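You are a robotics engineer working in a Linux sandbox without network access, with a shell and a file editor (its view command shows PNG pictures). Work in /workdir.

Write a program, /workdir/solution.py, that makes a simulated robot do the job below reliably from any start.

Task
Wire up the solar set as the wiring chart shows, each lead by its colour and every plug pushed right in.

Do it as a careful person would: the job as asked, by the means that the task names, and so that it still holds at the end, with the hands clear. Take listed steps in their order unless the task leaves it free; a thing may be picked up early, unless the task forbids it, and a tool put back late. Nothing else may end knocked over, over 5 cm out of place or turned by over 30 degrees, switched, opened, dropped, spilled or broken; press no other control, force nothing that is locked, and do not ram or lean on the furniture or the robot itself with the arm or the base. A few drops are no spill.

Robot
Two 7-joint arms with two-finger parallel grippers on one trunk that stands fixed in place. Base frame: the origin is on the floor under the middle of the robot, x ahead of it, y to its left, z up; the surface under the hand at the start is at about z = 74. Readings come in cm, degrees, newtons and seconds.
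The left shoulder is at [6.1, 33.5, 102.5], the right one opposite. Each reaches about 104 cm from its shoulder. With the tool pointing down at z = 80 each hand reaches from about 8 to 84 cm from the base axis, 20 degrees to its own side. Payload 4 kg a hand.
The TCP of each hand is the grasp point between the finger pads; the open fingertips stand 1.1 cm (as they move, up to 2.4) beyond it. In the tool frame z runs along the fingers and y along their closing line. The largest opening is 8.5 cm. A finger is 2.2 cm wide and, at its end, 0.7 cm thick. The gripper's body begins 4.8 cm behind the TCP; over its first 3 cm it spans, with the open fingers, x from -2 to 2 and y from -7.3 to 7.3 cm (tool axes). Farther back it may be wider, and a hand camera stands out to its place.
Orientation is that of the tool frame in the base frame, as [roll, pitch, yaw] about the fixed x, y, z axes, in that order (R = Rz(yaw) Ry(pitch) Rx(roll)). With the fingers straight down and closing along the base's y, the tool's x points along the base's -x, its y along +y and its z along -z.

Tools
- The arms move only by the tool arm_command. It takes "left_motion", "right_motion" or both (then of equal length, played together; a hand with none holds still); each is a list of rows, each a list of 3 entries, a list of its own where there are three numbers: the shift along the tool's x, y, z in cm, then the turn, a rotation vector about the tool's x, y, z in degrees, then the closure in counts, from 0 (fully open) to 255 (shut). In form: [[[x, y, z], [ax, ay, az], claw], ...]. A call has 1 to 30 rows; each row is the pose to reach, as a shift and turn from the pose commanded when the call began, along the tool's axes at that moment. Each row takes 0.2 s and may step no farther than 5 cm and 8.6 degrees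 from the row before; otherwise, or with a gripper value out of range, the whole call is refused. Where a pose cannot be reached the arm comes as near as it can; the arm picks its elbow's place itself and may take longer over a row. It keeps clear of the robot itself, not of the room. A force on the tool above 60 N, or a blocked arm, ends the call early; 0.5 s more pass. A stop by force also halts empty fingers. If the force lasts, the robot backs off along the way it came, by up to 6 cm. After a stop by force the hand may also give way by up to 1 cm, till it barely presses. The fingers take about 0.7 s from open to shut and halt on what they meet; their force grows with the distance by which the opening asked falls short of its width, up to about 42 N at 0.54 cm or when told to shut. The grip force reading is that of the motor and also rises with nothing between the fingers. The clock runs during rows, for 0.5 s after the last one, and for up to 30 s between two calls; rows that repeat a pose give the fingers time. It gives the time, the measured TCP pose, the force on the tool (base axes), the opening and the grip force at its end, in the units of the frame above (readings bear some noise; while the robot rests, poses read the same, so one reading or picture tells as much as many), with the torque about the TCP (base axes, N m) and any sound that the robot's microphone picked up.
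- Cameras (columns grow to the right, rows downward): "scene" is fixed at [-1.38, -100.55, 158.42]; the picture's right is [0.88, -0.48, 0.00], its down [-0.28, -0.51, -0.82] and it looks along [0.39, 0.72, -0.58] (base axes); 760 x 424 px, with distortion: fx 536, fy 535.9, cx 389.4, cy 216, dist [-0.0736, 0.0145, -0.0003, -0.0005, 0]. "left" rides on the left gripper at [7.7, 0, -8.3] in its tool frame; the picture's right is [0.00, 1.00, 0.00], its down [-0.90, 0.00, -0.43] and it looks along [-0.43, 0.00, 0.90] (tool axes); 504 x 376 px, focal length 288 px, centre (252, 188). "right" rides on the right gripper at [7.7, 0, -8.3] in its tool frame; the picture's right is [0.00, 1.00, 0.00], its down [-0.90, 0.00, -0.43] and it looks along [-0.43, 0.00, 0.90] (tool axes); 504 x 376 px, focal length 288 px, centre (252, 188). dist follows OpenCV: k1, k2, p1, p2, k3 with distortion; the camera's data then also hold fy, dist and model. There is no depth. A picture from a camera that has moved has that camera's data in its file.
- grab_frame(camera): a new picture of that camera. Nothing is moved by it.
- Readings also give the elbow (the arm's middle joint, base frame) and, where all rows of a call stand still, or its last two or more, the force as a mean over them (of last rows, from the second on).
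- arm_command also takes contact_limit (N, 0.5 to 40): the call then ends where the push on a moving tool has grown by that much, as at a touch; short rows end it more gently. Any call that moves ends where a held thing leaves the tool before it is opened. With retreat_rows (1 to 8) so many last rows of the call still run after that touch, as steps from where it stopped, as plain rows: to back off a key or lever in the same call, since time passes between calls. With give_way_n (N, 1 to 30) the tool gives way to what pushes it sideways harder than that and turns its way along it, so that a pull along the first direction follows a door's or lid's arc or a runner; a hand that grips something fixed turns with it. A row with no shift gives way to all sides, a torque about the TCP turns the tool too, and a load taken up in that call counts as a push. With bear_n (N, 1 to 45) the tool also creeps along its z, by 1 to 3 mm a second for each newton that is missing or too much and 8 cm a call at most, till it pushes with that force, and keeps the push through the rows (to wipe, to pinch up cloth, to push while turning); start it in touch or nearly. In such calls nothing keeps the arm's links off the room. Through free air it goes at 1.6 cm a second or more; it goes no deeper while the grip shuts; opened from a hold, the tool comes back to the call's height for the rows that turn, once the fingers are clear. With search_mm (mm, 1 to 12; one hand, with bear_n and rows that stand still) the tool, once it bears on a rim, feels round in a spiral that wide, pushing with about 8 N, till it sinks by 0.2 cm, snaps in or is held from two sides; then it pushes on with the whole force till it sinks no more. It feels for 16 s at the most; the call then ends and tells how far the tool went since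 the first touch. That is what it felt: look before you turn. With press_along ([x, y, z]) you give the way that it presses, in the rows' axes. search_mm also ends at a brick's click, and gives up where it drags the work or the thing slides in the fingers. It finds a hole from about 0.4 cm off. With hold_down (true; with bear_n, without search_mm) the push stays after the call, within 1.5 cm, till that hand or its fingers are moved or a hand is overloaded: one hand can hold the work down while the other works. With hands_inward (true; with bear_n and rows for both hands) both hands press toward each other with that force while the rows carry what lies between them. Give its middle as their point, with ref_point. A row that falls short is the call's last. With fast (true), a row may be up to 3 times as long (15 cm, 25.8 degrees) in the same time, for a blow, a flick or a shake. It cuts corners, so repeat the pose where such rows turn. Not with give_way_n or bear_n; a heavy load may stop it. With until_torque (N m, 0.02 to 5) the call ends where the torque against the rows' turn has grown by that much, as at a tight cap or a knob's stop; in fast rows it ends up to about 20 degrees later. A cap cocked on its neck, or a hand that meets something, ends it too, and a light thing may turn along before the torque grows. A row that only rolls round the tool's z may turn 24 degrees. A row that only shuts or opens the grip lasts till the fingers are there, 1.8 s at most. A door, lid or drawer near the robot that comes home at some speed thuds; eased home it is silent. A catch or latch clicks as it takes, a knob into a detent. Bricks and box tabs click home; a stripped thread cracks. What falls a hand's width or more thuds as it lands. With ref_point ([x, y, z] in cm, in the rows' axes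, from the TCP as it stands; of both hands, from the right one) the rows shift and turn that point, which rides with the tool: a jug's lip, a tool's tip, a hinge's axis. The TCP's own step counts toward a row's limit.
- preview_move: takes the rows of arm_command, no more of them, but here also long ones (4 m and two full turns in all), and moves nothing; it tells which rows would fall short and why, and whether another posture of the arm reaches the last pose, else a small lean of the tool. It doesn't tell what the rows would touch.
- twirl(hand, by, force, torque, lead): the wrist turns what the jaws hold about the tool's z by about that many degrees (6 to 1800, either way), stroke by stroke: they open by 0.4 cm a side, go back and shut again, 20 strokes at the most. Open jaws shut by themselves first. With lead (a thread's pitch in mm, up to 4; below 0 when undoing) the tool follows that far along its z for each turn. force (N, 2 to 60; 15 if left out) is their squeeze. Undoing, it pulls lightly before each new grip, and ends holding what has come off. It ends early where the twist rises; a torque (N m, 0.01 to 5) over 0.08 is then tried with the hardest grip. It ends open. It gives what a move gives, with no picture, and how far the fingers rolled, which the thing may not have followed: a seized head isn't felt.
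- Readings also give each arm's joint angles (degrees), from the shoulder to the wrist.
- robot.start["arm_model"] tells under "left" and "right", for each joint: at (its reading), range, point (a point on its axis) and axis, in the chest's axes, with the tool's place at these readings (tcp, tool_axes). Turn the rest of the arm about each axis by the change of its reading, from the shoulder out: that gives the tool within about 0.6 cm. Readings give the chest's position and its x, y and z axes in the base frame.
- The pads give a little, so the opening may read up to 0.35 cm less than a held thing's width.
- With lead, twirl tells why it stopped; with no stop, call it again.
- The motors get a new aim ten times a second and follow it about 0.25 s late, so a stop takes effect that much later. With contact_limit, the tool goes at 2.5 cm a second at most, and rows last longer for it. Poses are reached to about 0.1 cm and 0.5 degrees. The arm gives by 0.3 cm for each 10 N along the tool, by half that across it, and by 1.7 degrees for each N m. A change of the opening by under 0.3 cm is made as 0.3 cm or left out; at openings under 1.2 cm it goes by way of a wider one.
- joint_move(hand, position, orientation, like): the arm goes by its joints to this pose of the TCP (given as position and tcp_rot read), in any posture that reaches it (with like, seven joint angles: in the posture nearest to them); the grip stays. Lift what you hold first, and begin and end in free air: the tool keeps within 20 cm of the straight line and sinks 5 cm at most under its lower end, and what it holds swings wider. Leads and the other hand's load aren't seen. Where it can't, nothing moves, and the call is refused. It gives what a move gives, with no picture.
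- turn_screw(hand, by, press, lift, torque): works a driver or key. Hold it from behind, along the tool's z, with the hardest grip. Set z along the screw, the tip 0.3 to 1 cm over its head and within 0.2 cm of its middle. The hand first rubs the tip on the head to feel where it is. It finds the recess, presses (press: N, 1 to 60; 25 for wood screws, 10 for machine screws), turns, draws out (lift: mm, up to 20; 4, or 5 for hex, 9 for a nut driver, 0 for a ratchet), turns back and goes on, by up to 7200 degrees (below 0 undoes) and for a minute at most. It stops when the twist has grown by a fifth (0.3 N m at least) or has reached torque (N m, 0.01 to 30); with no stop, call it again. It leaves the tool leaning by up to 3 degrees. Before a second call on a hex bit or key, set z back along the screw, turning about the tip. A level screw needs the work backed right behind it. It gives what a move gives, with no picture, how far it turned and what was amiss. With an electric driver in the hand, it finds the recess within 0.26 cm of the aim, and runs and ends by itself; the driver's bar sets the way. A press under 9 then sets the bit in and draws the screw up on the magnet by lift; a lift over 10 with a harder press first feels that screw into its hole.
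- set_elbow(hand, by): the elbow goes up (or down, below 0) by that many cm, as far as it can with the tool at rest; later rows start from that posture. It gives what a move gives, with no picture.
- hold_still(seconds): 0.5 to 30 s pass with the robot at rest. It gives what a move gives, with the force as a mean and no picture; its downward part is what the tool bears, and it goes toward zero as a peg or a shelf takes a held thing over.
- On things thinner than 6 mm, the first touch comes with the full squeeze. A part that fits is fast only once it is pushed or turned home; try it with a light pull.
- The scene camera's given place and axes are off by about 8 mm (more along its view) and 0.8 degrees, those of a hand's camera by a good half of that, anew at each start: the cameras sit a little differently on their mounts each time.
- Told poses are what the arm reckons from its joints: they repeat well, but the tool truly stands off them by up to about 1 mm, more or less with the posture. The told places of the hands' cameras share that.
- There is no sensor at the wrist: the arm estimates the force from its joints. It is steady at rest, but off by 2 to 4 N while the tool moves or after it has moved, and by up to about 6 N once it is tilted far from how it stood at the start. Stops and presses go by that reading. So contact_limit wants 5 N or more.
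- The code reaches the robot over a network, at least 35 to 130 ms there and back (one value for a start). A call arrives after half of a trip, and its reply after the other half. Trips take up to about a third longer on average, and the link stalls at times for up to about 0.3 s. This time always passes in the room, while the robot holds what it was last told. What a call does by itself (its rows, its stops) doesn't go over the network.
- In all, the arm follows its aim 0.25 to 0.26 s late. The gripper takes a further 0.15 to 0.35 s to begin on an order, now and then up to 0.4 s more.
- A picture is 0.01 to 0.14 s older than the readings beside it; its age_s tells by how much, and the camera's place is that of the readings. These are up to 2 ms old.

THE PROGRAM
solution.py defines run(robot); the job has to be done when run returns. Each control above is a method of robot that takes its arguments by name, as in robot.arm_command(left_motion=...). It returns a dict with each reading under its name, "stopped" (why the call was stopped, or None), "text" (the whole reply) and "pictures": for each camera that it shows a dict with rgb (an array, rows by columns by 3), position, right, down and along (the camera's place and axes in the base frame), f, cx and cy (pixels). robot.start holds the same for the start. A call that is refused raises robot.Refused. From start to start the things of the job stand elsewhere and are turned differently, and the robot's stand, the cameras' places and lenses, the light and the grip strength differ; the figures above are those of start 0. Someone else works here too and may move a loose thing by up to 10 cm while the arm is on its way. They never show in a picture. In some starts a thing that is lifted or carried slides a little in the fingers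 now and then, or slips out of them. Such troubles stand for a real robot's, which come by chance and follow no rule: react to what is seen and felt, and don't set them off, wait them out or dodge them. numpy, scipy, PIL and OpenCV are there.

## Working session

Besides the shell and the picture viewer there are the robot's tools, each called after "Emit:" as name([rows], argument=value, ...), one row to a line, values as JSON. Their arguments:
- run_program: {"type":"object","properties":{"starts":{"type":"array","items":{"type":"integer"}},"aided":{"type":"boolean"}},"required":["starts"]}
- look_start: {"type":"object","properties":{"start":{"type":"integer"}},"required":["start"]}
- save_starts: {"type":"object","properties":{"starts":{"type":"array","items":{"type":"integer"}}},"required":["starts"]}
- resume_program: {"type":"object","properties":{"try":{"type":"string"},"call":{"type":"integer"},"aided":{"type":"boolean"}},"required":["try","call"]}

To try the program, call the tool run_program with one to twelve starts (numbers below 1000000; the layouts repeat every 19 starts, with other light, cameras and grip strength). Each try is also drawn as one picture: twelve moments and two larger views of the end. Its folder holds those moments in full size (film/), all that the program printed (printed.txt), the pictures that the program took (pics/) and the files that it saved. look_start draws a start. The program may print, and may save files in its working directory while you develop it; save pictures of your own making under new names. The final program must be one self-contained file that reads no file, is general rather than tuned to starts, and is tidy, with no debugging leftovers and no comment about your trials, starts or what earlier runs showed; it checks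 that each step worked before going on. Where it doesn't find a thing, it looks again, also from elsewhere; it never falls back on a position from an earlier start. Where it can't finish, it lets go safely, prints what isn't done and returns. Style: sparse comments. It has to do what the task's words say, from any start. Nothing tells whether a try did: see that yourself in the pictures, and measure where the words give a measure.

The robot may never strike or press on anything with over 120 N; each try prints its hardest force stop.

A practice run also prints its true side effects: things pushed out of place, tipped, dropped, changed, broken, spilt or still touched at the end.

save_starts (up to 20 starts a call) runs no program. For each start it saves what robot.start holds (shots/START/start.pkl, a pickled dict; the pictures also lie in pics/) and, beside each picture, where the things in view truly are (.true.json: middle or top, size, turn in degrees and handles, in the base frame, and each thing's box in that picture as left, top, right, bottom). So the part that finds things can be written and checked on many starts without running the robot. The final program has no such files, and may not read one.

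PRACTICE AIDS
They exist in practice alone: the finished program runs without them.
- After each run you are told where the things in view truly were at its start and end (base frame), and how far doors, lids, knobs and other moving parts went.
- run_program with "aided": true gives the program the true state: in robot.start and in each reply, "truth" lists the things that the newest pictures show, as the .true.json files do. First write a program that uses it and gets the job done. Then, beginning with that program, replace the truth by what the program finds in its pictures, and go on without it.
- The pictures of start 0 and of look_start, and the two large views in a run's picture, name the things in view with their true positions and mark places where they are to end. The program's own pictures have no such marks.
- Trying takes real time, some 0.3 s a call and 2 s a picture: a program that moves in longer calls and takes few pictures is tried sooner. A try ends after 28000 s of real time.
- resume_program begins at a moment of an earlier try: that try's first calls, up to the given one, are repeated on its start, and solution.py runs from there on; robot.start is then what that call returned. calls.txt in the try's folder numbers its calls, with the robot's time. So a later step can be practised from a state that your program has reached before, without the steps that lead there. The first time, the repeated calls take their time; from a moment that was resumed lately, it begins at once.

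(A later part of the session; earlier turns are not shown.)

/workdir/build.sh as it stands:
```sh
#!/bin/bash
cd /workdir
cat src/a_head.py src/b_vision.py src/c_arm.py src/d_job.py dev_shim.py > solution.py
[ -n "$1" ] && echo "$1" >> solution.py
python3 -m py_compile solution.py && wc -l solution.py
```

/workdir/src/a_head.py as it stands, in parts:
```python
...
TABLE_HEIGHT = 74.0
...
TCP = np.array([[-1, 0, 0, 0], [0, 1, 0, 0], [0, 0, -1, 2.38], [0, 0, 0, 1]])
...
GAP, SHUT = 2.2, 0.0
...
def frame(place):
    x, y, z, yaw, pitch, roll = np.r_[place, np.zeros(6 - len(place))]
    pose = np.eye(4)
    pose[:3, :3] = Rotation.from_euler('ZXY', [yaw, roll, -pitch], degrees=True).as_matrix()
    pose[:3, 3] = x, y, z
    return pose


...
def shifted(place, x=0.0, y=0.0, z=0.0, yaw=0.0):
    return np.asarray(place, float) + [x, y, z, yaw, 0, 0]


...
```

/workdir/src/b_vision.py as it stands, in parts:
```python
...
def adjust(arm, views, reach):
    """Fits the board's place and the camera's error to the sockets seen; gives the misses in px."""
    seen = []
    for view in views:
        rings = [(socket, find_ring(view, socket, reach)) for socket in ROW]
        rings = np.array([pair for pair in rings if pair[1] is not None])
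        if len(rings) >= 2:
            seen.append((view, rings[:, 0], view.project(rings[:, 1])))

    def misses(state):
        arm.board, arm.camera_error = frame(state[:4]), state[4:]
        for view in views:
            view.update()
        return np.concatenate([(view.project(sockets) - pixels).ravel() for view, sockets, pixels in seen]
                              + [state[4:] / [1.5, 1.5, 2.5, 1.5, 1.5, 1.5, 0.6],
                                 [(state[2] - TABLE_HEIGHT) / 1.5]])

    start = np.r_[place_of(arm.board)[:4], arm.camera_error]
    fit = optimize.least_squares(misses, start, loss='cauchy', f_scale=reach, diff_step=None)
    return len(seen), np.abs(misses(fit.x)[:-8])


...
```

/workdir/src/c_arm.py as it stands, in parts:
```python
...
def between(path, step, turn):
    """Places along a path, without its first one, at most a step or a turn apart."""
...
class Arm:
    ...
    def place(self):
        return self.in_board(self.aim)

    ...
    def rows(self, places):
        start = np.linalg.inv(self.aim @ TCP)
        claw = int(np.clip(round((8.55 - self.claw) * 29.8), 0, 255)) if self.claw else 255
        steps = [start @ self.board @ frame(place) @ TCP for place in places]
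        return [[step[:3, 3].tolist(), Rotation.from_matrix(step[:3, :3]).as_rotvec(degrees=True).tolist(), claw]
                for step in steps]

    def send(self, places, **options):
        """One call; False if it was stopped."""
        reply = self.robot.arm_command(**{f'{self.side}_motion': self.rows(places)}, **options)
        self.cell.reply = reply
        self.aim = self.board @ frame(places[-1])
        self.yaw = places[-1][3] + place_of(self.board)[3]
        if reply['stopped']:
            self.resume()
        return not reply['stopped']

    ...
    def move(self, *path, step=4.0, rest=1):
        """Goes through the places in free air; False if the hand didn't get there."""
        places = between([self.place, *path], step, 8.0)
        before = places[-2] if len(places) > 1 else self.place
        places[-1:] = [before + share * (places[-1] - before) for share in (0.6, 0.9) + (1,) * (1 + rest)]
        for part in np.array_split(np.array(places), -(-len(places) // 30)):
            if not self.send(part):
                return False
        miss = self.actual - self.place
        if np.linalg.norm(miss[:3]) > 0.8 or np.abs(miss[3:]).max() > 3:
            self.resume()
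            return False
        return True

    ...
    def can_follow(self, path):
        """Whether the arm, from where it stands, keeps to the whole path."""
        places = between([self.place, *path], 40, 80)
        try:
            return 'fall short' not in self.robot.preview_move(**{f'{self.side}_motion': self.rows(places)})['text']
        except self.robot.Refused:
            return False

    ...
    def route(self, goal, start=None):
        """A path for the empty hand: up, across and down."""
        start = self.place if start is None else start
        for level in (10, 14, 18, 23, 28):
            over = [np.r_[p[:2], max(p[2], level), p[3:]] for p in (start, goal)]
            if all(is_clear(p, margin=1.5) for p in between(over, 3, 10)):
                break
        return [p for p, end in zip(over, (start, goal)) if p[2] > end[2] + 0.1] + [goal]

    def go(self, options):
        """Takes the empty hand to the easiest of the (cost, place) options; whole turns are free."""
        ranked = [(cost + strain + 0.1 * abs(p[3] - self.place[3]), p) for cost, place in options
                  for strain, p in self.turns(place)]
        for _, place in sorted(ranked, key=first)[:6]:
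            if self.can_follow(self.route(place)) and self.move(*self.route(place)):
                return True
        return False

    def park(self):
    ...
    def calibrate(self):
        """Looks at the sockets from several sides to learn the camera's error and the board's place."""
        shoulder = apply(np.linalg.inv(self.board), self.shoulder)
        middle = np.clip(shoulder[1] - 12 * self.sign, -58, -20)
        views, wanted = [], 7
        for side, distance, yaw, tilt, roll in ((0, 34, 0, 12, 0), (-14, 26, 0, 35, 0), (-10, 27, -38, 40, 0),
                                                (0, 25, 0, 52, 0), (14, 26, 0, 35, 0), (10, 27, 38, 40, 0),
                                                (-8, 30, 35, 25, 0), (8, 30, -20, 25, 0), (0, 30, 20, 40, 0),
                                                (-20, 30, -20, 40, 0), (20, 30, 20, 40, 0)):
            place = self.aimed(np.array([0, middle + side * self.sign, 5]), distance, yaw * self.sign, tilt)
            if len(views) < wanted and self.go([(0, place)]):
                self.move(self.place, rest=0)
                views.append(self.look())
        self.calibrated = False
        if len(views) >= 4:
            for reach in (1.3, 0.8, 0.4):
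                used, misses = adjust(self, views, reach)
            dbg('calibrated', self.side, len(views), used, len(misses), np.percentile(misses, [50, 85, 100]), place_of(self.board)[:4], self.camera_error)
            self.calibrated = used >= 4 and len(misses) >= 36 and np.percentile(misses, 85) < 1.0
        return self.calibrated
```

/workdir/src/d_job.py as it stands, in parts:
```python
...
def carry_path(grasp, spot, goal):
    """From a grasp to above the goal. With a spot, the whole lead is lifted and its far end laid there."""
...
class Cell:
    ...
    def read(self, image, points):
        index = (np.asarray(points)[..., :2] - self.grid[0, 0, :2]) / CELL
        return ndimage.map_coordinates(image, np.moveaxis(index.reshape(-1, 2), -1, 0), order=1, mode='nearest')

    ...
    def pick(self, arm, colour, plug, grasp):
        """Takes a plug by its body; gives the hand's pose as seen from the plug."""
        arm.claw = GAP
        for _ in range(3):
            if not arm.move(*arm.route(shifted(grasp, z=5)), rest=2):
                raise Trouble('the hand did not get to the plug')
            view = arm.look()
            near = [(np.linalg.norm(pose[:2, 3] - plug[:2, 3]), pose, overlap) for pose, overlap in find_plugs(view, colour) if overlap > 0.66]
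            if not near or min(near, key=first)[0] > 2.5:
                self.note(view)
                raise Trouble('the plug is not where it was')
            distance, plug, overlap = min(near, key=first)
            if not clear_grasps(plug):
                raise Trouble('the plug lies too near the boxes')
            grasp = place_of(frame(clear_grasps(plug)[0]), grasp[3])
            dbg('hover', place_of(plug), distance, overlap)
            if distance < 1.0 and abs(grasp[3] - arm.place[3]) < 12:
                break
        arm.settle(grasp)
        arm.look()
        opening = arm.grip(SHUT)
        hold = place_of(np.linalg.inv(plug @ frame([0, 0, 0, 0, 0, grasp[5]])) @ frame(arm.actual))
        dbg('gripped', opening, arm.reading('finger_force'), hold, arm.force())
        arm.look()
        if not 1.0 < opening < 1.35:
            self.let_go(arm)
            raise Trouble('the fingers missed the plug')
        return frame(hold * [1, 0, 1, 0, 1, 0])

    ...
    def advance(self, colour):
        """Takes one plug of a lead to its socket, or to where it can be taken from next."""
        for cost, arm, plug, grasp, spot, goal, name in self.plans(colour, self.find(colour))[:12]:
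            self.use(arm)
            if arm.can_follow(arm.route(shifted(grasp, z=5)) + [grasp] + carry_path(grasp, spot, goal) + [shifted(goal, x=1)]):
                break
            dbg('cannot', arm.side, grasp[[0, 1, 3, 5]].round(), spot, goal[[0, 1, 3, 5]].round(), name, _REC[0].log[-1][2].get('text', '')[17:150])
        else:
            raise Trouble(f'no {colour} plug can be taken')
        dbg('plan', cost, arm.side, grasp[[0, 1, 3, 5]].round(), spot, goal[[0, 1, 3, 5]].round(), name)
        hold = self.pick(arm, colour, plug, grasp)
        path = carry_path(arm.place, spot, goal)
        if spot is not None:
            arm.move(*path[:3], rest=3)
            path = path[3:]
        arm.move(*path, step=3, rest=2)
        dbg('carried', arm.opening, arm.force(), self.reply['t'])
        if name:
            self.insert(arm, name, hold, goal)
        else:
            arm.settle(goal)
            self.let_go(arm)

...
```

Emit:
run_program(starts=[0,1,2,3], aided=true)

```text
start 0: the program ran to its end; ended at 218 s after 453 calls; force stops 0; side effects: none; picture: runs/009_start0/film.png
truly, at the start (base frame, cm): yellow lead middle [55.1, 7.5, 74.3]; yellow plug middle [53.9, 17.8, 74.6], turned 19.0 degrees; yellow plug middle [58.0, 18.8, 74.6], turned -170.0 degrees; red lead middle [53.1, -15.4, 74.5]; red plug middle [45.4, -4.7, 74.6], turned 27.0 degrees; red plug middle [49.4, -3.3, 74.6], turned 14.0 degrees; black lead middle [57.6, -46.8, 74.5]; black plug middle [54.7, -33.7, 74.6], turned -170.0 degrees; black plug middle [59.2, -34.6, 74.6], turned -172.0 degrees; white lead middle [43.1, -8.6, 74.2]; white plug middle [36.7, 2.4, 74.6], turned -164.0 degrees; white plug middle [40.5, 4.2, 74.6], turned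 35.0 degrees; blue lead middle [47.0, 14.5, 74.3]; blue plug middle [46.0, 27.5, 74.6], turned 168.0 degrees; blue plug middle [50.1, 27.1, 74.6], turned 98.0 degrees; orange lead middle [54.3, -13.3, 74.3]
truly, at the end (base frame, cm): yellow lead middle [53.2, 24.0, 77.4]; yellow plug middle [60.5, 10.8, 79.0], turned 108.0 degrees; red lead middle [53.1, -15.4, 74.5]; red plug middle [45.4, -4.7, 74.6], turned 27.0 degrees; red plug middle [49.4, -3.3, 74.6], turned 11.0 degrees; black lead middle [57.6, -46.8, 74.5]; black plug middle [54.7, -33.7, 74.6], turned -170.0 degrees; black plug middle [59.2, -34.6, 74.6], turned -172.0 degrees; white lead middle [43.1, -8.6, 74.2]; white plug middle [36.7, 2.4, 74.6], turned -164.0 degrees; white plug middle [40.5, 4.2, 74.6], turned 35.0 degrees; blue lead middle [46.9, 14.6, 74.2]; blue plug middle [46.0, 27.5, 74.6], turned 173.0 degrees; blue plug middle [49.9, 27.2, 74.6], turned 168.0 degrees; orange lead middle [54.3, -13.3, 74.3]; orange plug middle [54.7, -0.5, 74.6], turned -10.0 degrees
wall 591 s, cpu 30 s

start 1: the program ran to its end; ended at 268 s after 483 calls; force stops 0; side effects: none; picture: runs/009_start1/film.png
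truly, at the start (base frame, cm): yellow lead middle [63.8, 17.5, 74.3]; yellow plug middle [62.4, 30.4, 74.6], turned 3.0 degrees; yellow plug middle [66.6, 30.1, 74.6], turned 167.0 degrees; red lead middle [57.1, -10.7, 74.2]; red plug middle [54.8, 2.0, 74.6], turned 93.0 degrees; red plug middle [59.0, 2.1, 74.6], turned 76.0 degrees; black lead middle [64.6, -38.4, 74.3]; black plug middle [62.5, -25.9, 74.6], turned -58.0 degrees; black plug middle [67.1, -25.3, 74.6], turned 11.0 degrees; white lead middle [50.4, -10.6, 74.3]; white plug middle [47.4, 2.1, 74.6], turned 160.0 degrees; white plug middle [51.6, 2.4, 74.6], turned 30.0 degrees; blue lead middle [53.5, 9.8, 74.3]; blue plug middle [49.6, 20.1, 74.6], turned 151.0 degrees; blue plug middle [53.4, 18.4, 74.6], turned -2.0 degrees; orange lead middle [63.1, -23.8, 74.3]
truly, at the end (base frame, cm): yellow lead middle [60.7, 20.9, 76.6]; yellow plug middle [70.6, 10.8, 79.0], turned -89.0 degrees; yellow plug middle [70.6, 31.0, 79.0], turned 90.0 degrees; red lead middle [57.1, -10.7, 74.3]; red plug middle [54.8, 2.0, 74.6], turned 23.0 degrees; red plug middle [58.9, 2.1, 74.6], turned 159.0 degrees; black lead middle [64.6, -38.4, 74.3]; black plug middle [62.5, -25.9, 74.6], turned -58.0 degrees; black plug middle [67.1, -25.3, 74.6], turned 11.0 degrees; white lead middle [50.4, -10.6, 74.3]; white plug middle [47.4, 2.1, 74.6], turned 160.0 degrees; white plug middle [51.6, 2.4, 74.6], turned 30.0 degrees; blue lead middle [41.5, 14.3, 68.0]; blue plug middle [49.8, 10.8, 74.7], turned 107.0 degrees; blue plug middle [44.8, 21.6, 74.7], turned 135.0 degrees; orange lead middle [63.1, -23.8, 74.3]
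wall 663 s, cpu 28 s

start 2: the program ran to its end; ended at 290 s after 493 calls; force stops 0; side effects: none; picture: runs/009_start2/film.png
truly, at the start (base frame, cm): yellow lead middle [58.0, 1.3, 74.3]; yellow plug middle [56.5, 14.1, 74.6], turned 5.0 degrees; yellow plug middle [60.7, 13.9, 74.6], turned 167.0 degrees; red lead middle [51.3, -24.6, 74.5]; red plug middle [49.6, -12.4, 74.6], turned 173.0 degrees; red plug middle [53.8, -12.4, 74.6], turned 172.0 degrees; black lead middle [62.3, -49.6, 74.3]; black plug middle [58.6, -37.2, 74.6], turned 159.0 degrees; black plug middle [62.7, -36.7, 74.6], turned 37.0 degrees; white lead middle [40.1, -11.3, 74.3]; white plug middle [41.3, 1.6, 74.6], turned -12.0 degrees; white plug middle [44.5, 0.8, 74.6], turned -25.0 degrees; blue lead middle [46.6, 8.4, 74.3]; blue plug middle [48.0, 21.3, 74.6], turned 158.0 degrees; blue plug middle [52.0, 20.2, 74.6], turned 7.0 degrees; orange lead middle [55.0, -13.7, 74.3]
truly, at the end (base frame, cm): yellow lead middle [54.6, 16.2, 77.3]; yellow plug middle [65.5, 5.8, 79.0], turned -132.0 degrees; yellow plug middle [65.6, 26.0, 79.0], turned 91.0 degrees; red lead middle [51.8, -25.0, 74.6]; red plug middle [51.5, -14.2, 74.6], turned 5.0 degrees; red plug middle [53.8, -12.4, 74.6], turned 4.0 degrees; black lead middle [62.3, -49.6, 74.3]; black plug middle [58.6, -37.2, 74.6], turned 159.0 degrees; black plug middle [62.7, -36.7, 74.6], turned 37.0 degrees; white lead middle [55.7, -17.9, 76.8]; white plug middle [65.6, -9.0, 79.0], turned 78.0 degrees; white plug middle [65.6, -22.8, 79.0], turned -91.0 degrees; blue lead middle [46.6, 17.1, 74.3]; blue plug middle [48.4, 29.4, 74.6], turned 139.0 degrees; blue plug middle [55.4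, 27.5, 74.6], turned -48.0 degrees; orange lead middle [55.1, -11.0, 74.3]
wall 740 s, cpu 27 s

start 3: the program ran to its end; ended at 338 s after 542 calls; force stops 0; side effects: none; picture: runs/009_start3/film.png
truly, at the start (base frame, cm): yellow lead middle [70.8, -26.9, 74.3]; yellow plug middle [80.1, -18.0, 74.6], turned -51.0 degrees; yellow plug middle [82.5, -21.5, 74.6], turned 117.0 degrees; red lead middle [44.7, -46.6, 74.7]; red plug middle [49.3, -35.5, 74.6], turned -28.0 degrees; red plug middle [52.9, -37.7, 74.6], turned 147.0 degrees; black lead middle [33.2, -68.9, 74.3]; black plug middle [40.6, -58.3, 74.6], turned 113.0 degrees; black plug middle [43.6, -61.2, 74.6], turned -20.0 degrees; white lead middle [49.1, -36.3, 74.3]; white plug middle [50.9, -23.4, 74.6], turned 130.0 degrees; white plug middle [54.9, -24.6, 74.6], turned 0.0 degrees; blue lead middle [59.6, -26.3, 74.2]; blue plug middle [66.0, -14.8, 74.6], turned 130.0 degrees; blue plug middle [68.9, -17.9, 74.6], turned -12.0 degrees; orange lead middle [48.6, -50.5, 74.2]
truly, at the end (base frame, cm): yellow lead middle [70.8, -26.9, 74.3]; yellow plug middle [80.1, -18.0, 74.6], turned -51.0 degrees; yellow plug middle [82.5, -21.5, 74.6], turned 117.0 degrees; red lead middle [43.5, -46.1, 74.8]; red plug middle [49.3, -35.5, 74.6], turned -29.0 degrees; red plug middle [52.2, -37.7, 74.6], turned 146.0 degrees; black lead middle [33.2, -68.9, 74.3]; black plug middle [40.6, -58.3, 74.6], turned 113.0 degrees; black plug middle [43.6, -61.2, 74.6], turned -20.0 degrees; white lead middle [49.1, -36.3, 74.3]; white plug middle [50.9, -23.4, 74.6], turned 124.0 degrees; white plug middle [54.9, -24.6, 74.6], turned 19.0 degrees; blue lead middle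 [59.6, -26.3, 74.2]; blue plug middle [66.0, -14.8, 74.6], turned 130.0 degrees; blue plug middle [68.9, -17.9, 74.6], turned -12.0 degrees; orange lead middle [25.7, -58.5, 75.4]
wall 494 s, cpu 21 s
```

```bash
cd /workdir && grep -h cannot runs/009_start*/dbg.txt | sed 's/.*fall short//' | sed 's/short by [0-9.]* cm and [0-9.]* degrees//; s/row [0-9, ]*//g' | cut -c1-70| sort | uniq -c | sort -rn | head; grep -h cannot runs/009_start0/dbg.txt | awk 'NR%24==1' | cut -c1-260; grep -v -e cannot -e find -e TROUBLE runs/009_start[12]/dbg.txt | cut -d: -f2 | cut -c1-130
```

```text
    140 : (: joint 6, 7 at its end (1 is at the shoulder); ; another p
    136 : (: joint 6, 7 at its end (1 is at the shoulder); ; a
     94 : (: joint 7 at its end (1 is at the shoulder); ; another post
     90 : (: joint 7 at its end (1 is at the shoulder); ; another posture of t
     87 : (: joint 6, 7 at its end (1 is at the shoulder); ;
     79 : (: joint 5, 6 at its end (1 is at the shoulder); ; anot
     40 : (: joint 7 at its end (1 is at the shoulder); ; another pos
     37 : (: joint 7 at its end (1 is at the shoulder); ; anot
     27 : (: joint 6, 7 at its end (1 is at the shoulder); ; anothe
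     25 : (: joint 7 at its end (1 is at the shoulder); ; another posture
[117] cannot right [ -7. -32. -283. 0.] [-18. -88.44] [ -2. -70. -360. 12.] door lamp in fall short: row 3, 4, 5, 6, 7, 8 (row 3: joint 7 at its end (1 is at the shoulder); short by 2.1 cm and 81.0 degrees; another posture
[147] cannot right [ -7. -32. -283. 0.] [-18. -88.5] [ -2. -70. -360. 0.] door lamp in fall short: row 3, 4, 5, 6, 7, 8 (row 3: joint 6, 7 at its end (1 is at the shoulder); short by 1.2 cm and 71.0 degrees; another post
[177] cannot right [ -7. -65. -259. -6.] [-18. -59.8] [ -2. -42. 0. 0.] fuse hub in fall short: row 3, 4, 5, 6, 7, 8, 9, 10 (row 3: joint 6, 7 at its end (1 is at the shoulder); short by 2.3 cm and 103.0 degrees; anot
[213] cannot right [ -12. -35. -241. 0.] [-23. -10.] [ -2. -24. 0. 0.] controller batt fall short: row 3, 4, 5, 6, 7, 8, 9, 10, 11, 12 (row 3: joint 6, 7 at its end (1 is at the shoulder); short by 1.5 cm and 96.0 degree
[243] cannot right [ -12. -35. -241. 0.] [-23. -10.] [ -2. -24. 0. 0.] controller batt fall short: row 3, 4, 5, 6, 7, 8, 9, 10, 11, 12 (row 3: joint 6, 7 at its end (1 is at the shoulder); short by 1.5 cm and 96.0 degree
[273] cannot right [ -16. -68. -235. 0.] [-18. -92.5] [ -2. -78. -360. 0.] tap pump in fall short: row 3, 4, 5, 6, 7, 8, 9 (row 3: joint 6, 7 at its end (1 is at the shoulder); short by 1.6 cm and 62.0 degrees; another p
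[303] cannot right [ -16. -68. -236. 0.] [-18. -92.5] [ -2. -78. -360. 0.] tap pump in fall short: row 3, 4, 5, 6, 7, 8, 9 (row 3: joint 6, 7 at its end (1 is at the shoulder); short by 1.6 cm and 62.0 degrees; another p
[333] cannot right [ -25. -29. -245. 0.] [-18. -53.] [ -2. -35. 0. 0.] bed lamp in fall short: row 3, 4, 5, 6, 7, 8, 9, 10, 11 (row 3: joint 6, 7 at its end (1 is at the shoulder); short by 1.1 cm and 76.0 degrees; a
[363] cannot right [ -25. -29. -245. 0.] [-18. -53.] [ -2. -35. 0. 0.] bed lamp in fall short: row 3, 4, 5, 6, 7, 8, 9, 10, 11 (row 3: joint 6, 7 at its end (1 is at the shoulder); short by 1.0 cm and 76.0 degrees; a
[393] cannot right [ -16. -4. -274. 0.] [-18. -80.44] [ -2. -62. -360. 12.] fan in fall short: row 3, 4, 5, 6, 7, 8, 9 (row 3: joint 7 at its end (1 is at the shoulder); short by 1.4 cm and 80.0 degrees; another post
[423] cannot right [ -16. -4. -274. 0.] [-18. -80.44] [ -2. -62. -360. 12.] fan in fall short: row 3, 4, 5, 6, 7, 8, 9 (row 3: joint 7 at its end (1 is at the shoulder); short by 1.5 cm and 80.0 degrees; another post
[0] board 9.86 [73.39 30.87 0. -2. ]
[31] calibrated left 7 7 86 [0.07 0.13 0.23] [71.91 30.89 74.01 -0.12] [-0.41 -0.63 0.16 0.13 -0.15 0.24 0.01]
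[35] plan 33.55 left [-9. -1. 87. 0.] [-18. -2.2] [ -2. -20. 0. 0.] controller solar
[37] hover [-9.63 -0.42 0.6 88.09 -0. 0. ] 0.28 0.79
[40] gripped 1.2 35.7 [-0.38 0.01 -0.29 0.05 12. 0.1 ] [-1.3 -0.7 2. ]
[43] carried 1.2 [-1.7 -0.2 0.2] 54.0
[49] push 7 [-0.54 0.04 0.04 0.14 0. 0.1 ] [-7.2 1.49 0. ] False 1.2
[50] push 13 [-0.36 -0. -0.02 0.1 0.1 -0.1 ] [-12.3 1.27 -1.8 ] False 1.2
[51] push 19 [-0.15 0.02 -0. 0.04 -0.1 0.1 ] [-22.21 2.55 0.6 ] False 1.2
[52] push 25 [0.28 0.02 0. 0.02 0.2 0. ] [-24.5 2.25 -2.3 ] True 1.2
[60] plan 27.93 left [-16. -6. 65. 0.] None [-2. 0. 0. 12.] solar panel out
[62] hover [-15.58 -5.57 0.6 65.62 -0. 0. ] 0.16 0.84
[65] gripped 1.2 35.7 [-0.34 0.01 -0.34 0.1 12. 0. ] [-1. 1.1 0.2]
[67] carried 1.2 [ 0.6 -0.5 0. ] 82.9
[73] push 7 [-0.51 0.01 0. -0.25 0.16 -0.16] [-6. 0.59 -1. ] False 1.2
[74] push 13 [-0.33 0.01 0.02 -0.51 -0.34 0.05] [-12.5 0.37 -1.4 ] False 1.2
[75] push 19 [ 0.11 0.04 -0.01 -0.45 0.16 -0.16] [-16.5 1.47 -2.1 ] True 1.2
[110] calibrated right 7 7 108 [0.08 0.21 0.41] [71.88 30.86 74.01 -0.07] [ 0.19 0.14 0.09 0.06 0.27 -0.35 -0.21]
[467] plan 159.6 left [-22. -11. 66. -0.] [-23. -6.] [-22. -20. 0. 0.] None
[469] hover [-22.35 -10.79 0.6 66.57 -0. 0. ] 0.11 0.84
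[472] gripped 1.2 36.3 [-0.43 -0.01 -0.29 -0.23 12. 0.1 ] [ 0.8 -1.3 1.8]
[475] carried 1.2 [-0.3 -0.2 0.9] 255.5
[0] board 8.61 [66.59 26.27 0. 0. ]
[31] calibrated left 7 7 94 [0.11 0.24 1.06] [66.98 26.01 74.24 0.05] [ 0.11 0.25 -0.69 0.68 0.33 -0.02 -0.08]
[35] plan 29.22 left [-10. -12. 87. 0.] [-23. 1.8] [ -2. -20. 0. 0.] controller solar
[37] hover [-10.39 -11.64 0.6 87.39 -0. 0. ] 0.39 0.83
[40] gripped 1.19 33.7 [-0.39 0. -0.27 -0.05 11.9 0. ] [-0.4 0.3 -2.2]
[43] carried 1.19 [ 0.4 -0.2 0.9] 49.1
[49] push 7 [-0.55 0.04 0.09 0.07 0.1 0.1 ] [-7.7 0.61 0.2 ] False 1.19
[50] push 13 [-0.35 0.03 0.04 -0.11 0.1 0.2 ] [-12.7 0.31 -1.7 ] False 1.19
[51] push 19 [ 0.14 0.03 0.08 0.11 0.2 -0.2 ] [-17.4 0.22 -2.9 ] True 1.19
[59] plan 41.99 left [-17. -10. 74. 0.] None [-2. 0. 0. 0.] solar panel out
[61] hover [-16.66 -9.22 0.6 74.25 -0. 0. ] 0.22 0.87
[64] gripped 1.15 34.2 [-0.35 -0.01 -0.31 -0.04 12.2 -0.2 ] [-1.4 -0.1 0.9]
[66] carried 1.15 [-1.5 1.3 -0.4] 75.4
[73] push 7 [-0.61 0. 0.04 0.39 -0.3 0.2 ] [-8. 1.61 -1.7 ] False 1.15
[74] push 13 [-0.43 0.03 -0.03 0.37 -0.4 0.1 ] [-13.6 1.41 -3.3 ] False 1.15
[75] push 19 [ 0.11 0.03 -0. 0.45 -0.3 0. ] [-16.7 1.32 -3. ] True 1.15
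[113] calibrated right 7 7 114 [0.14 0.37 0.8 ] [66.99 25.96 74. -0.09] [ 0.46 0.33 -0.56 0.25 0.05 -0.75 0.08]
[361] plan 55.67 left [-28. -18. 90. 0.] [-15. -17.] [ -2. -35. 0. 0.] bed lamp in
[363] hover [-27.58 -17.43 0.6 92.38 -0. 0. ] 0.13 0.76
[367] gripped 1.19 33.1 [-0.37 -0.04 -0.31 0.09 11.9 0.1 ] [ 0.5 -0.9 0.3]
[370] carried 1.19 [ 0.1 -0.8 0.5] 198.5
[377] push 7 [-0.59 0.07 0.04 0.21 -0.2 0.29] [-6.1 -0.39 -1.4 ] False 1.19
[378] push 13 [-0.38 0.01 0.02 0.15 -0. 0. ] [-13.1 1.11 -1.2 ] False 1.19
[379] push 19 [ 0.16 0.03 0. -0.03 0.1 0.1 ] [-15.6 0.41 -2.5 ] True 1.19
[387] plan 105.03 left [-22. -16. 87. 0.] None [ -2. -49. 0. -24.] fuse hub 2
[389] hover [-22.38 -15.41 0.6 88.3 -0. 0. ] 0.23 0.81
[393] gripped 0.94 33.7 [-0.39 -0.16 0.18 -0.11 11.5 -0.29] [-3.1 1.1 12.7]
[406] plan 70.15 left [-22. -16. 107. 0.] None [ -2. -49. 0. -24.] fuse hub 2
[408] hover [-22.36 -15.49 0.6 106.86 -0. 0. ] 0.32 0.8
[412] gripped 1.19 33.3 [-0.41 -0.07 -0.35 -0.05 12.2 -0.2 ] [-0.6 -0.8 0.2]
[414] carried 1.19 [ 1.7 -1.4 -1.2] 252.0
[421] push 7 [-0.47 0.11 0.04 0.44 0.1 -0.2 ] [-2.2 0.1 -1.5] False 1.19
[422] push 13 [-0.21 0.11 0.01 0.2 0.29 0.01] [-7.8 1.01 -1.7 ] False 1.19
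[423] push 19 [ 0.28 0.12 -0.01 0.2 0.29 0.01] [-14.8 1.51 -2.1 ] True 1.19
```

```bash
cd /workdir && python3 - <<'EOF'
s=open('src/c_arm.py').read()
a=s.index("        steps = [start @"); b=s.index("    def send(")
s=s[:a]+'''        rows, before = [], np.zeros(3)
        for step in (start @ self.board @ frame(place) @ TCP for place in places):
            turn = Rotation.from_matrix(step[:3, :3]).as_rotvec(degrees=True)
            other_way = turn * (1 - 360 / max(np.linalg.norm(turn), 1e-9))
            before = min(turn, other_way, key=lambda t: np.linalg.norm(t - before))
            rows.append([step[:3, 3].tolist(), before.tolist(), claw])
        return rows

'''+s[b:]
s=s.replace("-(-len(places) // 30)","-(-len(places) // (30 if abs(path[-1][3] - self.place[3]) < 170 else 21))")
s=s.replace("between([self.place, *path], 40, 80)","between([self.place, *path], 30, 40)")
open('src/c_arm.py','w').write(s)
s=open('src/b_vision.py').read()
s=s.replace("[(state[2] - TABLE_HEIGHT) / 1.5]","[(state[2] - TABLE_HEIGHT) / 0.3]").replace("f_scale=reach, diff_step=None","f_scale=reach")
open('src/b_vision.py','w').write(s)
s=open('src/d_job.py').read()
s=s.replace("""            if arm.can_follow(arm.route(shifted(grasp, z=5)) + [grasp] + carry_path(grasp, spot, goal) + [shifted(goal, x=1)]):
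                break
""","""            arm.claw = GAP
            if arm.reach(shifted(grasp, z=5)) and arm.can_follow([grasp, *carry_path(grasp, spot, goal), shifted(goal, x=1)]):
                break
""")
s=s.replace("""        arm.claw = GAP
        for _ in range(3):
            if not arm.move(*arm.route(shifted(grasp, z=5)), rest=2):
""","""        for _ in range(3):
            if not arm.reach(shifted(grasp, z=5)):
""")
s=s.replace("[:12]:","[:8]:")
open('src/d_job.py','w').write(s)
s=open('src/c_arm.py').read()
s=s.replace("""        for _, place in sorted(ranked, key=first)[:6]:
            if self.can_follow(self.route(place)) and self.move(*self.route(place)):
                return True
        return False
""","""        return any(self.reach(place) for _, place in sorted(ranked, key=first)[:6])
""")
s=s.replace("""    def go(self, options):""","""    def reach(self, place):
        if np.abs(place - self.place).max() < 0.05:
            return True
        return self.can_follow(self.route(place)) and self.move(*self.route(place), rest=2)

    def go(self, options):""")
s=s.replace("""                self.move(self.place, rest=0)
""","")
s=s.replace("""        for level in (10, 14, 18, 23, 28):""","""        for level in (5, 10, 14, 18, 23, 28)[np.linalg.norm(start[:2] - goal[:2]) > 5 or max(start[0], goal[0]) > -6:]:""")
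open('src/c_arm.py','w').write(s)
EOF
sed -i 's/for level in (5, 10, 14, 18, 23, 28)\[np.linalg.norm(start\[:2\] - goal\[:2\]) > 5 or max(start\[0\], goal\[0\]) > -6:\]:/near = np.linalg.norm(start[:2] - goal[:2]) < 5 and max(start[0], goal[0]) < -6\n        for level in (5 if near else 10, 14, 18, 23, 28):/' src/c_arm.py
./build.sh
```

```text
901 solution.py
```

Emit:
run_program(starts=[0,1,2,3,4,5,6,7], aided=true)

```text
start 0: the program ran to its end; ended at 585 s after 479 calls; force stops 0; side effects: none; picture: runs/010_start0/film.png
truly, at the start (base frame, cm): yellow lead middle [55.1, 7.5, 74.3]; yellow plug middle [53.9, 17.8, 74.6], turned 19.0 degrees; yellow plug middle [58.0, 18.8, 74.6], turned -170.0 degrees; red lead middle [53.1, -15.4, 74.5]; red plug middle [45.4, -4.7, 74.6], turned 27.0 degrees; red plug middle [49.4, -3.3, 74.6], turned 14.0 degrees; black lead middle [57.6, -46.8, 74.5]; black plug middle [54.7, -33.7, 74.6], turned -170.0 degrees; black plug middle [59.2, -34.6, 74.6], turned -172.0 degrees; white lead middle [43.1, -8.6, 74.2]; white plug middle [36.7, 2.4, 74.6], turned -164.0 degrees; white plug middle [40.5, 4.2, 74.6], turned 35.0 degrees; blue lead middle [47.0, 14.5, 74.3]; blue plug middle [46.0, 27.5, 74.6], turned 168.0 degrees; blue plug middle [50.1, 27.1, 74.6], turned 98.0 degrees; orange lead middle [54.3, -13.3, 74.3]
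truly, at the end (base frame, cm): yellow lead middle [53.3, 24.3, 77.1]; yellow plug middle [60.6, 31.0, 79.0], turned 90.0 degrees; red lead middle [49.0, 13.9, 76.2]; black lead middle [44.0, -50.7, 74.3]; black plug middle [56.8, -45.6, 74.6], turned 102.0 degrees; black plug middle [53.8, -45.4, 74.6], turned -83.0 degrees; white lead middle [42.2, -8.6, 74.2]; white plug middle [34.2, 1.1, 74.6], turned 84.0 degrees; white plug middle [40.7, 5.3, 74.6], turned 28.0 degrees; blue lead middle [48.3, -26.6, 76.8]; blue plug middle [60.5, -24.8, 79.1], turned 94.0 degrees; blue plug middle [60.6, -31.5, 79.0], turned 104.0 degrees; orange lead middle [51.0, -25.2, 78.0]; orange plug middle [60.5, -39.5, 79.0], turned 94.0 degrees; orange plug middle [60.6, -14.3, 79.0], turned -90.0 degrees; green lead middle [52.7, -34.2, 77.5]
wall 947 s, cpu 21 s

start 1: the program ran to its end; ended at 556 s after 477 calls; force stops 0; side effects: none; picture: runs/010_start1/film.png
truly, at the start (base frame, cm): yellow lead middle [63.8, 17.5, 74.3]; yellow plug middle [62.4, 30.4, 74.6], turned 3.0 degrees; yellow plug middle [66.6, 30.1, 74.6], turned 167.0 degrees; red lead middle [57.1, -10.7, 74.2]; red plug middle [54.8, 2.0, 74.6], turned 93.0 degrees; red plug middle [59.0, 2.1, 74.6], turned 76.0 degrees; black lead middle [64.6, -38.4, 74.3]; black plug middle [62.5, -25.9, 74.6], turned -58.0 degrees; black plug middle [67.1, -25.3, 74.6], turned 11.0 degrees; white lead middle [50.4, -10.6, 74.3]; white plug middle [47.4, 2.1, 74.6], turned 160.0 degrees; white plug middle [51.6, 2.4, 74.6], turned 30.0 degrees; blue lead middle [53.5, 9.8, 74.3]; blue plug middle [49.6, 20.1, 74.6], turned 151.0 degrees; blue plug middle [53.4, 18.4, 74.6], turned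 -2.0 degrees; orange lead middle [63.1, -23.8, 74.3]
truly, at the end (base frame, cm): yellow lead middle [60.6, 20.9, 76.6]; yellow plug middle [70.6, 10.8, 79.0], turned -86.0 degrees; yellow plug middle [70.6, 31.0, 79.0], turned 91.0 degrees; red lead middle [57.0, -10.7, 74.3]; red plug middle [54.8, 2.0, 74.6], turned 49.0 degrees; red plug middle [59.0, 2.1, 74.6], turned 142.0 degrees; black lead middle [62.0, -38.2, 74.2]; black plug middle [61.8, -26.0, 74.6], turned 156.0 degrees; black plug middle [67.0, -25.4, 74.6], turned 2.0 degrees; white lead middle [50.4, -10.6, 74.3]; white plug middle [47.4, 2.1, 74.6], turned 159.0 degrees; white plug middle [51.6, 2.4, 74.6], turned 75.0 degrees; blue lead middle [61.0, -29.8, 76.8]; blue plug middle [70.6, -31.5, 79.0], turned 89.0 degrees; blue plug middle [70.6, -24.8, 79.0], turned 92.0 degrees; orange lead middle [64.5, -25.7, 77.4]
wall 770 s, cpu 20 s

start 2: the program ran to its end; ended at 595 s after 515 calls; force stops 0; side effects: none; picture: runs/010_start2/film.png
truly, at the start (base frame, cm): yellow lead middle [58.0, 1.3, 74.3]; yellow plug middle [56.5, 14.1, 74.6], turned 5.0 degrees; yellow plug middle [60.7, 13.9, 74.6], turned 167.0 degrees; red lead middle [51.3, -24.6, 74.5]; red plug middle [49.6, -12.4, 74.6], turned 173.0 degrees; red plug middle [53.8, -12.4, 74.6], turned 172.0 degrees; black lead middle [62.3, -49.6, 74.3]; black plug middle [58.6, -37.2, 74.6], turned 159.0 degrees; black plug middle [62.7, -36.7, 74.6], turned 37.0 degrees; white lead middle [40.1, -11.3, 74.3]; white plug middle [41.3, 1.6, 74.6], turned -12.0 degrees; white plug middle [44.5, 0.8, 74.6], turned -25.0 degrees; blue lead middle [46.6, 8.4, 74.3]; blue plug middle [48.0, 21.3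, 74.6], turned 158.0 degrees; blue plug middle [52.0, 20.2, 74.6], turned 7.0 degrees; orange lead middle [55.0, -13.7, 74.3]
truly, at the end (base frame, cm): yellow lead middle [54.6, 16.3, 77.1]; yellow plug middle [65.6, 5.8, 79.0], turned -99.0 degrees; yellow plug middle [65.6, 26.0, 79.0], turned 90.0 degrees; red lead middle [53.7, -19.2, 74.4]; red plug middle [48.5, -9.8, 74.6], turned -173.0 degrees; red plug middle [57.9, -4.4, 74.6], turned 165.0 degrees; black lead middle [62.3, -49.6, 74.3]; black plug middle [58.5, -37.2, 74.6], turned 17.0 degrees; black plug middle [62.7, -36.7, 74.6], turned 37.0 degrees; white lead middle [55.9, -14.1, 76.9]; white plug middle [65.5, -9.0, 79.0], turned 99.0 degrees; white plug middle [51.6, -6.4, 74.6], turned 87.0 degrees; blue lead middle [49.2, -41.2, 75.5]; blue plug middle [65.4, -36.5, 79.0], turned 93.0 degrees; blue plug middle [50.8, -57.9, 74.6], turned 28.0 degrees; orange lead middle [57.0, -31.8, 77.3]
wall 933 s, cpu 23 s

start 3: the program ran to its end; ended at 140 s after 328 calls; force stops 0; side effects: none; picture: runs/010_start3/film.png
truly, at the start (base frame, cm): yellow lead middle [70.8, -26.9, 74.3]; yellow plug middle [80.1, -18.0, 74.6], turned -51.0 degrees; yellow plug middle [82.5, -21.5, 74.6], turned 117.0 degrees; red lead middle [44.7, -46.6, 74.7]; red plug middle [49.3, -35.5, 74.6], turned -28.0 degrees; red plug middle [52.9, -37.7, 74.6], turned 147.0 degrees; black lead middle [33.2, -68.9, 74.3]; black plug middle [40.6, -58.3, 74.6], turned 113.0 degrees; black plug middle [43.6, -61.2, 74.6], turned -20.0 degrees; white lead middle [49.1, -36.3, 74.3]; white plug middle [50.9, -23.4, 74.6], turned 130.0 degrees; white plug middle [54.9, -24.6, 74.6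], turned 0.0 degrees; blue lead middle [59.6, -26.3, 74.2]; blue plug middle [66.0, -14.8, 74.6], turned 130.0 degrees; blue plug middle [68.9, -17.9, 74.6], turned -12.0 degrees; orange lead middle [48.6, -50.5, 74.2]
truly, at the end (base frame, cm): yellow lead middle [70.8, -26.9, 74.3]; yellow plug middle [80.1, -18.0, 74.6], turned -51.0 degrees; yellow plug middle [82.5, -21.5, 74.6], turned 117.0 degrees; red lead middle [44.7, -46.6, 74.7]; red plug middle [49.3, -35.5, 74.6], turned -28.0 degrees; red plug middle [52.9, -37.7, 74.6], turned 147.0 degrees; black lead middle [33.2, -68.9, 74.3]; black plug middle [40.6, -58.3, 74.6], turned 113.0 degrees; black plug middle [43.6, -61.2, 74.6], turned -20.0 degrees; white lead middle [49.1, -36.3, 74.3]; white plug middle [50.9, -23.4, 74.6], turned 130.0 degrees; white plug middle [54.9, -24.6, 74.6], turned 0.0 degrees; blue lead middle [59.6, -26.3, 74.2]; blue plug middle [66.0, -14.8, 74.6], turned 130.0 degrees; blue plug middle [68.9, -17.9, 74.6], turned -12.0 degrees; orange lead middle [48.6, -50.5, 74.2]
wall 202 s, cpu 24 s

start 4: the program ran to its end; ended at 585 s after 536 calls; force stops 0; side effects: none; picture: runs/010_start4/film.png
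truly, at the start (base frame, cm): yellow lead middle [62.8, 19.2, 74.3]; yellow plug middle [62.3, 32.1, 74.6], turned -2.0 degrees; yellow plug middle [66.5, 31.6, 74.6], turned 166.0 degrees; red lead middle [63.8, -18.7, 74.3]; red plug middle [56.3, -8.1, 74.6], turned -168.0 degrees; red plug middle [60.1, -6.3, 74.6], turned -168.0 degrees; black lead middle [67.0, -37.8, 74.3]; black plug middle [63.9, -26.0, 74.6], turned -169.0 degrees; black plug middle [67.8, -24.6, 74.6], turned -34.0 degrees; white lead middle [47.7, -7.7, 74.3]; white plug middle [48.2, 5.2, 74.6], turned 160.0 degrees; white plug middle [52.3, 4.4, 74.6], turned 10.0 degrees; blue lead middle [50.2, 15.9, 74.2]; blue plug middle [50.7, 28.6, 74.6], turned 166.0 degrees; blue plug middle [54.8, 27.7, 74.6], turned 5.0 degrees; orange lead middle [68.4, -11.3, 74.7]
truly, at the end (base frame, cm): yellow lead middle [60.6, 20.9, 76.6]; yellow plug middle [70.6, 10.8, 79.0], turned -72.0 degrees; yellow plug middle [70.6, 31.0, 79.0], turned 90.0 degrees; red lead middle [63.5, -19.1, 74.3]; red plug middle [54.8, -9.5, 74.6], turned -161.0 degrees; red plug middle [60.1, -6.3, 74.6], turned 169.0 degrees; black lead middle [66.9, -38.0, 74.3]; black plug middle [63.6, -26.4, 74.6], turned 31.0 degrees; black plug middle [67.9, -24.7, 74.6], turned 14.0 degrees; white lead middle [47.6, -7.7, 74.3]; white plug middle [48.2, 5.2, 74.6], turned 139.0 degrees; white plug middle [52.3, 4.4, 74.6], turned 81.0 degrees; blue lead middle [65.9, -22.5, 77.4]; blue plug middle [70.6, -31.5, 79.0], turned -89.0 degrees; blue plug middle [70.5, -24.8, 79.1], turned 93.0 degrees; orange lead middle [61.9, -23.4, 76.0]
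wall 888 s, cpu 24 s

start 5: the program ran to its end; ended at 499 s after 450 calls; force stops 0; side effects: none; picture: runs/010_start5/film.png
truly, at the start (base frame, cm): yellow lead middle [67.2, 20.6, 74.2]; yellow plug middle [63.6, 32.8, 74.6], turned 16.0 degrees; yellow plug middle [67.8, 33.7, 74.6], turned -171.0 degrees; red lead middle [47.3, -16.1, 74.2]; red plug middle [45.2, -3.3, 74.6], turned 171.0 degrees; red plug middle [49.4, -3.3, 74.6], turned 1.0 degrees; black lead middle [67.6, -32.8, 74.2]; black plug middle [64.1, -20.6, 74.6], turned -176.0 degrees; black plug middle [68.2, -19.7, 74.6], turned -172.0 degrees; white lead middle [51.6, -3.6, 74.4]; white plug middle [50.4, 9.2, 74.6], turned -177.0 degrees; white plug middle [53.5, 9.1, 74.6], turned 176.0 degrees; blue lead middle [52.9, 16.5, 74.2]; blue plug middle [46.0, 27.6, 74.6], turned 174.0 degrees; blue plug middle [50.1, 27.4, 74.6], turned 15.0 degrees; orange lead middle [66.6, -8.6, 74.2]
truly, at the end (base frame, cm): yellow lead middle [60.9, 25.9, 77.0]; yellow plug middle [70.6, 15.8, 79.0], turned -88.0 degrees; red lead middle [47.2, -16.1, 74.2]; red plug middle [45.2, -3.3, 74.6], turned 174.0 degrees; red plug middle [49.4, -3.3, 74.6], turned 3.0 degrees; black lead middle [68.6, -32.4, 74.2]; black plug middle [64.1, -20.2, 74.6], turned -163.0 degrees; black plug middle [68.2, -19.7, 74.6], turned 54.0 degrees; white lead middle [51.6, -3.7, 74.4]; white plug middle [50.4, 9.2, 74.6], turned -178.0 degrees; white plug middle [53.5, 8.9, 74.6], turned 177.0 degrees; blue lead middle [58.5, -22.8, 76.8]; blue plug middle [70.5, -26.5, 79.0], turned 87.0 degrees; blue plug middle [70.2, -19.8, 79.1], turned 112.0 degrees; orange lead middle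 [56.6, -34.4, 75.6]; orange plug middle [70.6, -34.5, 79.0], turned 82.0 degrees
wall 804 s, cpu 25 s

start 6: the program ran to its end; ended at 375 s after 381 calls; force stops 0; side effects: none; picture: runs/010_start6/film.png
truly, at the start (base frame, cm): yellow lead middle [62.2, 24.0, 74.3]; yellow plug middle [62.9, 36.9, 74.6], turned -6.0 degrees; yellow plug middle [67.0, 36.0, 74.6], turned 158.0 degrees; red lead middle [61.3, -0.8, 74.3]; red plug middle [54.7, 10.4, 74.6], turned -174.0 degrees; red plug middle [58.6, 11.9, 74.6], turned -173.0 degrees; black lead middle [62.6, -30.1, 74.4]; black plug middle [63.6, -17.3, 74.6], turned -18.0 degrees; black plug middle [68.5, -18.3, 74.6], turned -38.0 degrees; white lead middle [46.1, 2.3, 74.3]; white plug middle [45.3, 15.2, 74.6], turned 150.0 degrees; white plug middle [49.5, 14.8, 74.6], turned 20.0 degrees; blue lead middle [45.8, 23.4, 74.2]; blue plug middle [51.3, 35.1, 74.6], turned -34.0 degrees; blue plug middle [54.7, 32.7, 74.6], turned -34.0 degrees; orange lead middle [65.5, -7.1, 74.6]
truly, at the end (base frame, cm): yellow lead middle [62.2, 24.0, 74.3]; yellow plug middle [62.9, 36.9, 74.6], turned -6.0 degrees; yellow plug middle [67.0, 36.0, 74.6], turned 158.0 degrees; red lead middle [61.6, -2.1, 74.3]; red plug middle [54.4, 7.1, 74.9], turned 132.0 degrees; red plug middle [58.6, 11.9, 74.6], turned 179.0 degrees; black lead middle [62.6, -30.1, 74.4]; black plug middle [63.6, -17.3, 74.6], turned -18.0 degrees; black plug middle [68.5, -18.3, 74.6], turned -38.0 degrees; white lead middle [60.6, 5.1, 77.2]; white plug middle [70.5, -2.8, 79.0], turned -88.0 degrees; white plug middle [70.6, 11.0, 79.0], turned -88.0 degrees; blue lead middle [45.7, 23.4, 74.2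]; blue plug middle [51.3, 35.1, 74.6], turned -33.0 degrees; blue plug middle [54.8, 32.7, 74.6], turned -35.0 degrees; orange lead middle [65.5, -7.1, 74.6]
wall 451 s, cpu 24 s

start 7: the program ran to its end; ended at 541 s after 436 calls; force stops 0; side effects: none; picture: runs/010_start7/film.png
truly, at the start (base frame, cm): yellow lead middle [56.4, 13.4, 74.3]; yellow plug middle [52.1, 25.6, 74.6], turned 16.0 degrees; yellow plug middle [56.2, 26.4, 74.6], turned -179.0 degrees; red lead middle [48.7, -5.9, 74.3]; red plug middle [50.9, 6.4, 74.6], turned 145.0 degrees; red plug middle [53.8, 6.2, 74.6], turned -7.0 degrees; black lead middle [57.4, -39.5, 74.3]; black plug middle [57.1, -26.5, 74.6], turned 158.0 degrees; black plug middle [61.2, -27.2, 74.6], turned 173.0 degrees; white lead middle [40.6, -0.5, 74.4]; white plug middle [40.3, 12.0, 74.6], turned -30.0 degrees; white plug middle [44.7, 11.6, 74.6], turned 163.0 degrees; blue lead middle [60.8, 26.5, 74.3]; blue plug middle [54.9, 38.0, 74.6], turned -169.0 degrees; blue plug middle [58.9, 39.3, 74.6], turned 111.0 degrees; orange lead middle [52.9, -12.3, 74.3]
truly, at the end (base frame, cm): yellow lead middle [57.1, 13.5, 74.3]; yellow plug middle [53.3, 25.8, 74.6], turned 35.0 degrees; yellow plug middle [56.2, 26.4, 74.6], turned 176.0 degrees; red lead middle [53.8, 18.7, 77.2]; red plug middle [65.6, 12.0, 79.0], turned 73.0 degrees; red plug middle [65.6, 24.5, 79.0], turned 90.0 degrees; black lead middle [55.5, -40.1, 74.3]; black plug middle [53.8, -27.7, 74.6], turned 8.0 degrees; black plug middle [61.2, -27.3, 74.6], turned 4.0 degrees; white lead middle [56.8, 12.7, 75.9]; white plug middle [42.9, 10.2, 74.6], turned 135.0 degrees; white plug middle [65.6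, 1.0, 79.0], turned -97.0 degrees; blue lead middle [54.4, -20.1, 76.7]; blue plug middle [65.6, -26.5, 79.0], turned -91.0 degrees; blue plug middle [65.5, -19.8, 79.1], turned 101.0 degrees; orange lead middle [57.1, -22.1, 76.8]
wall 839 s, cpu 19 s
```

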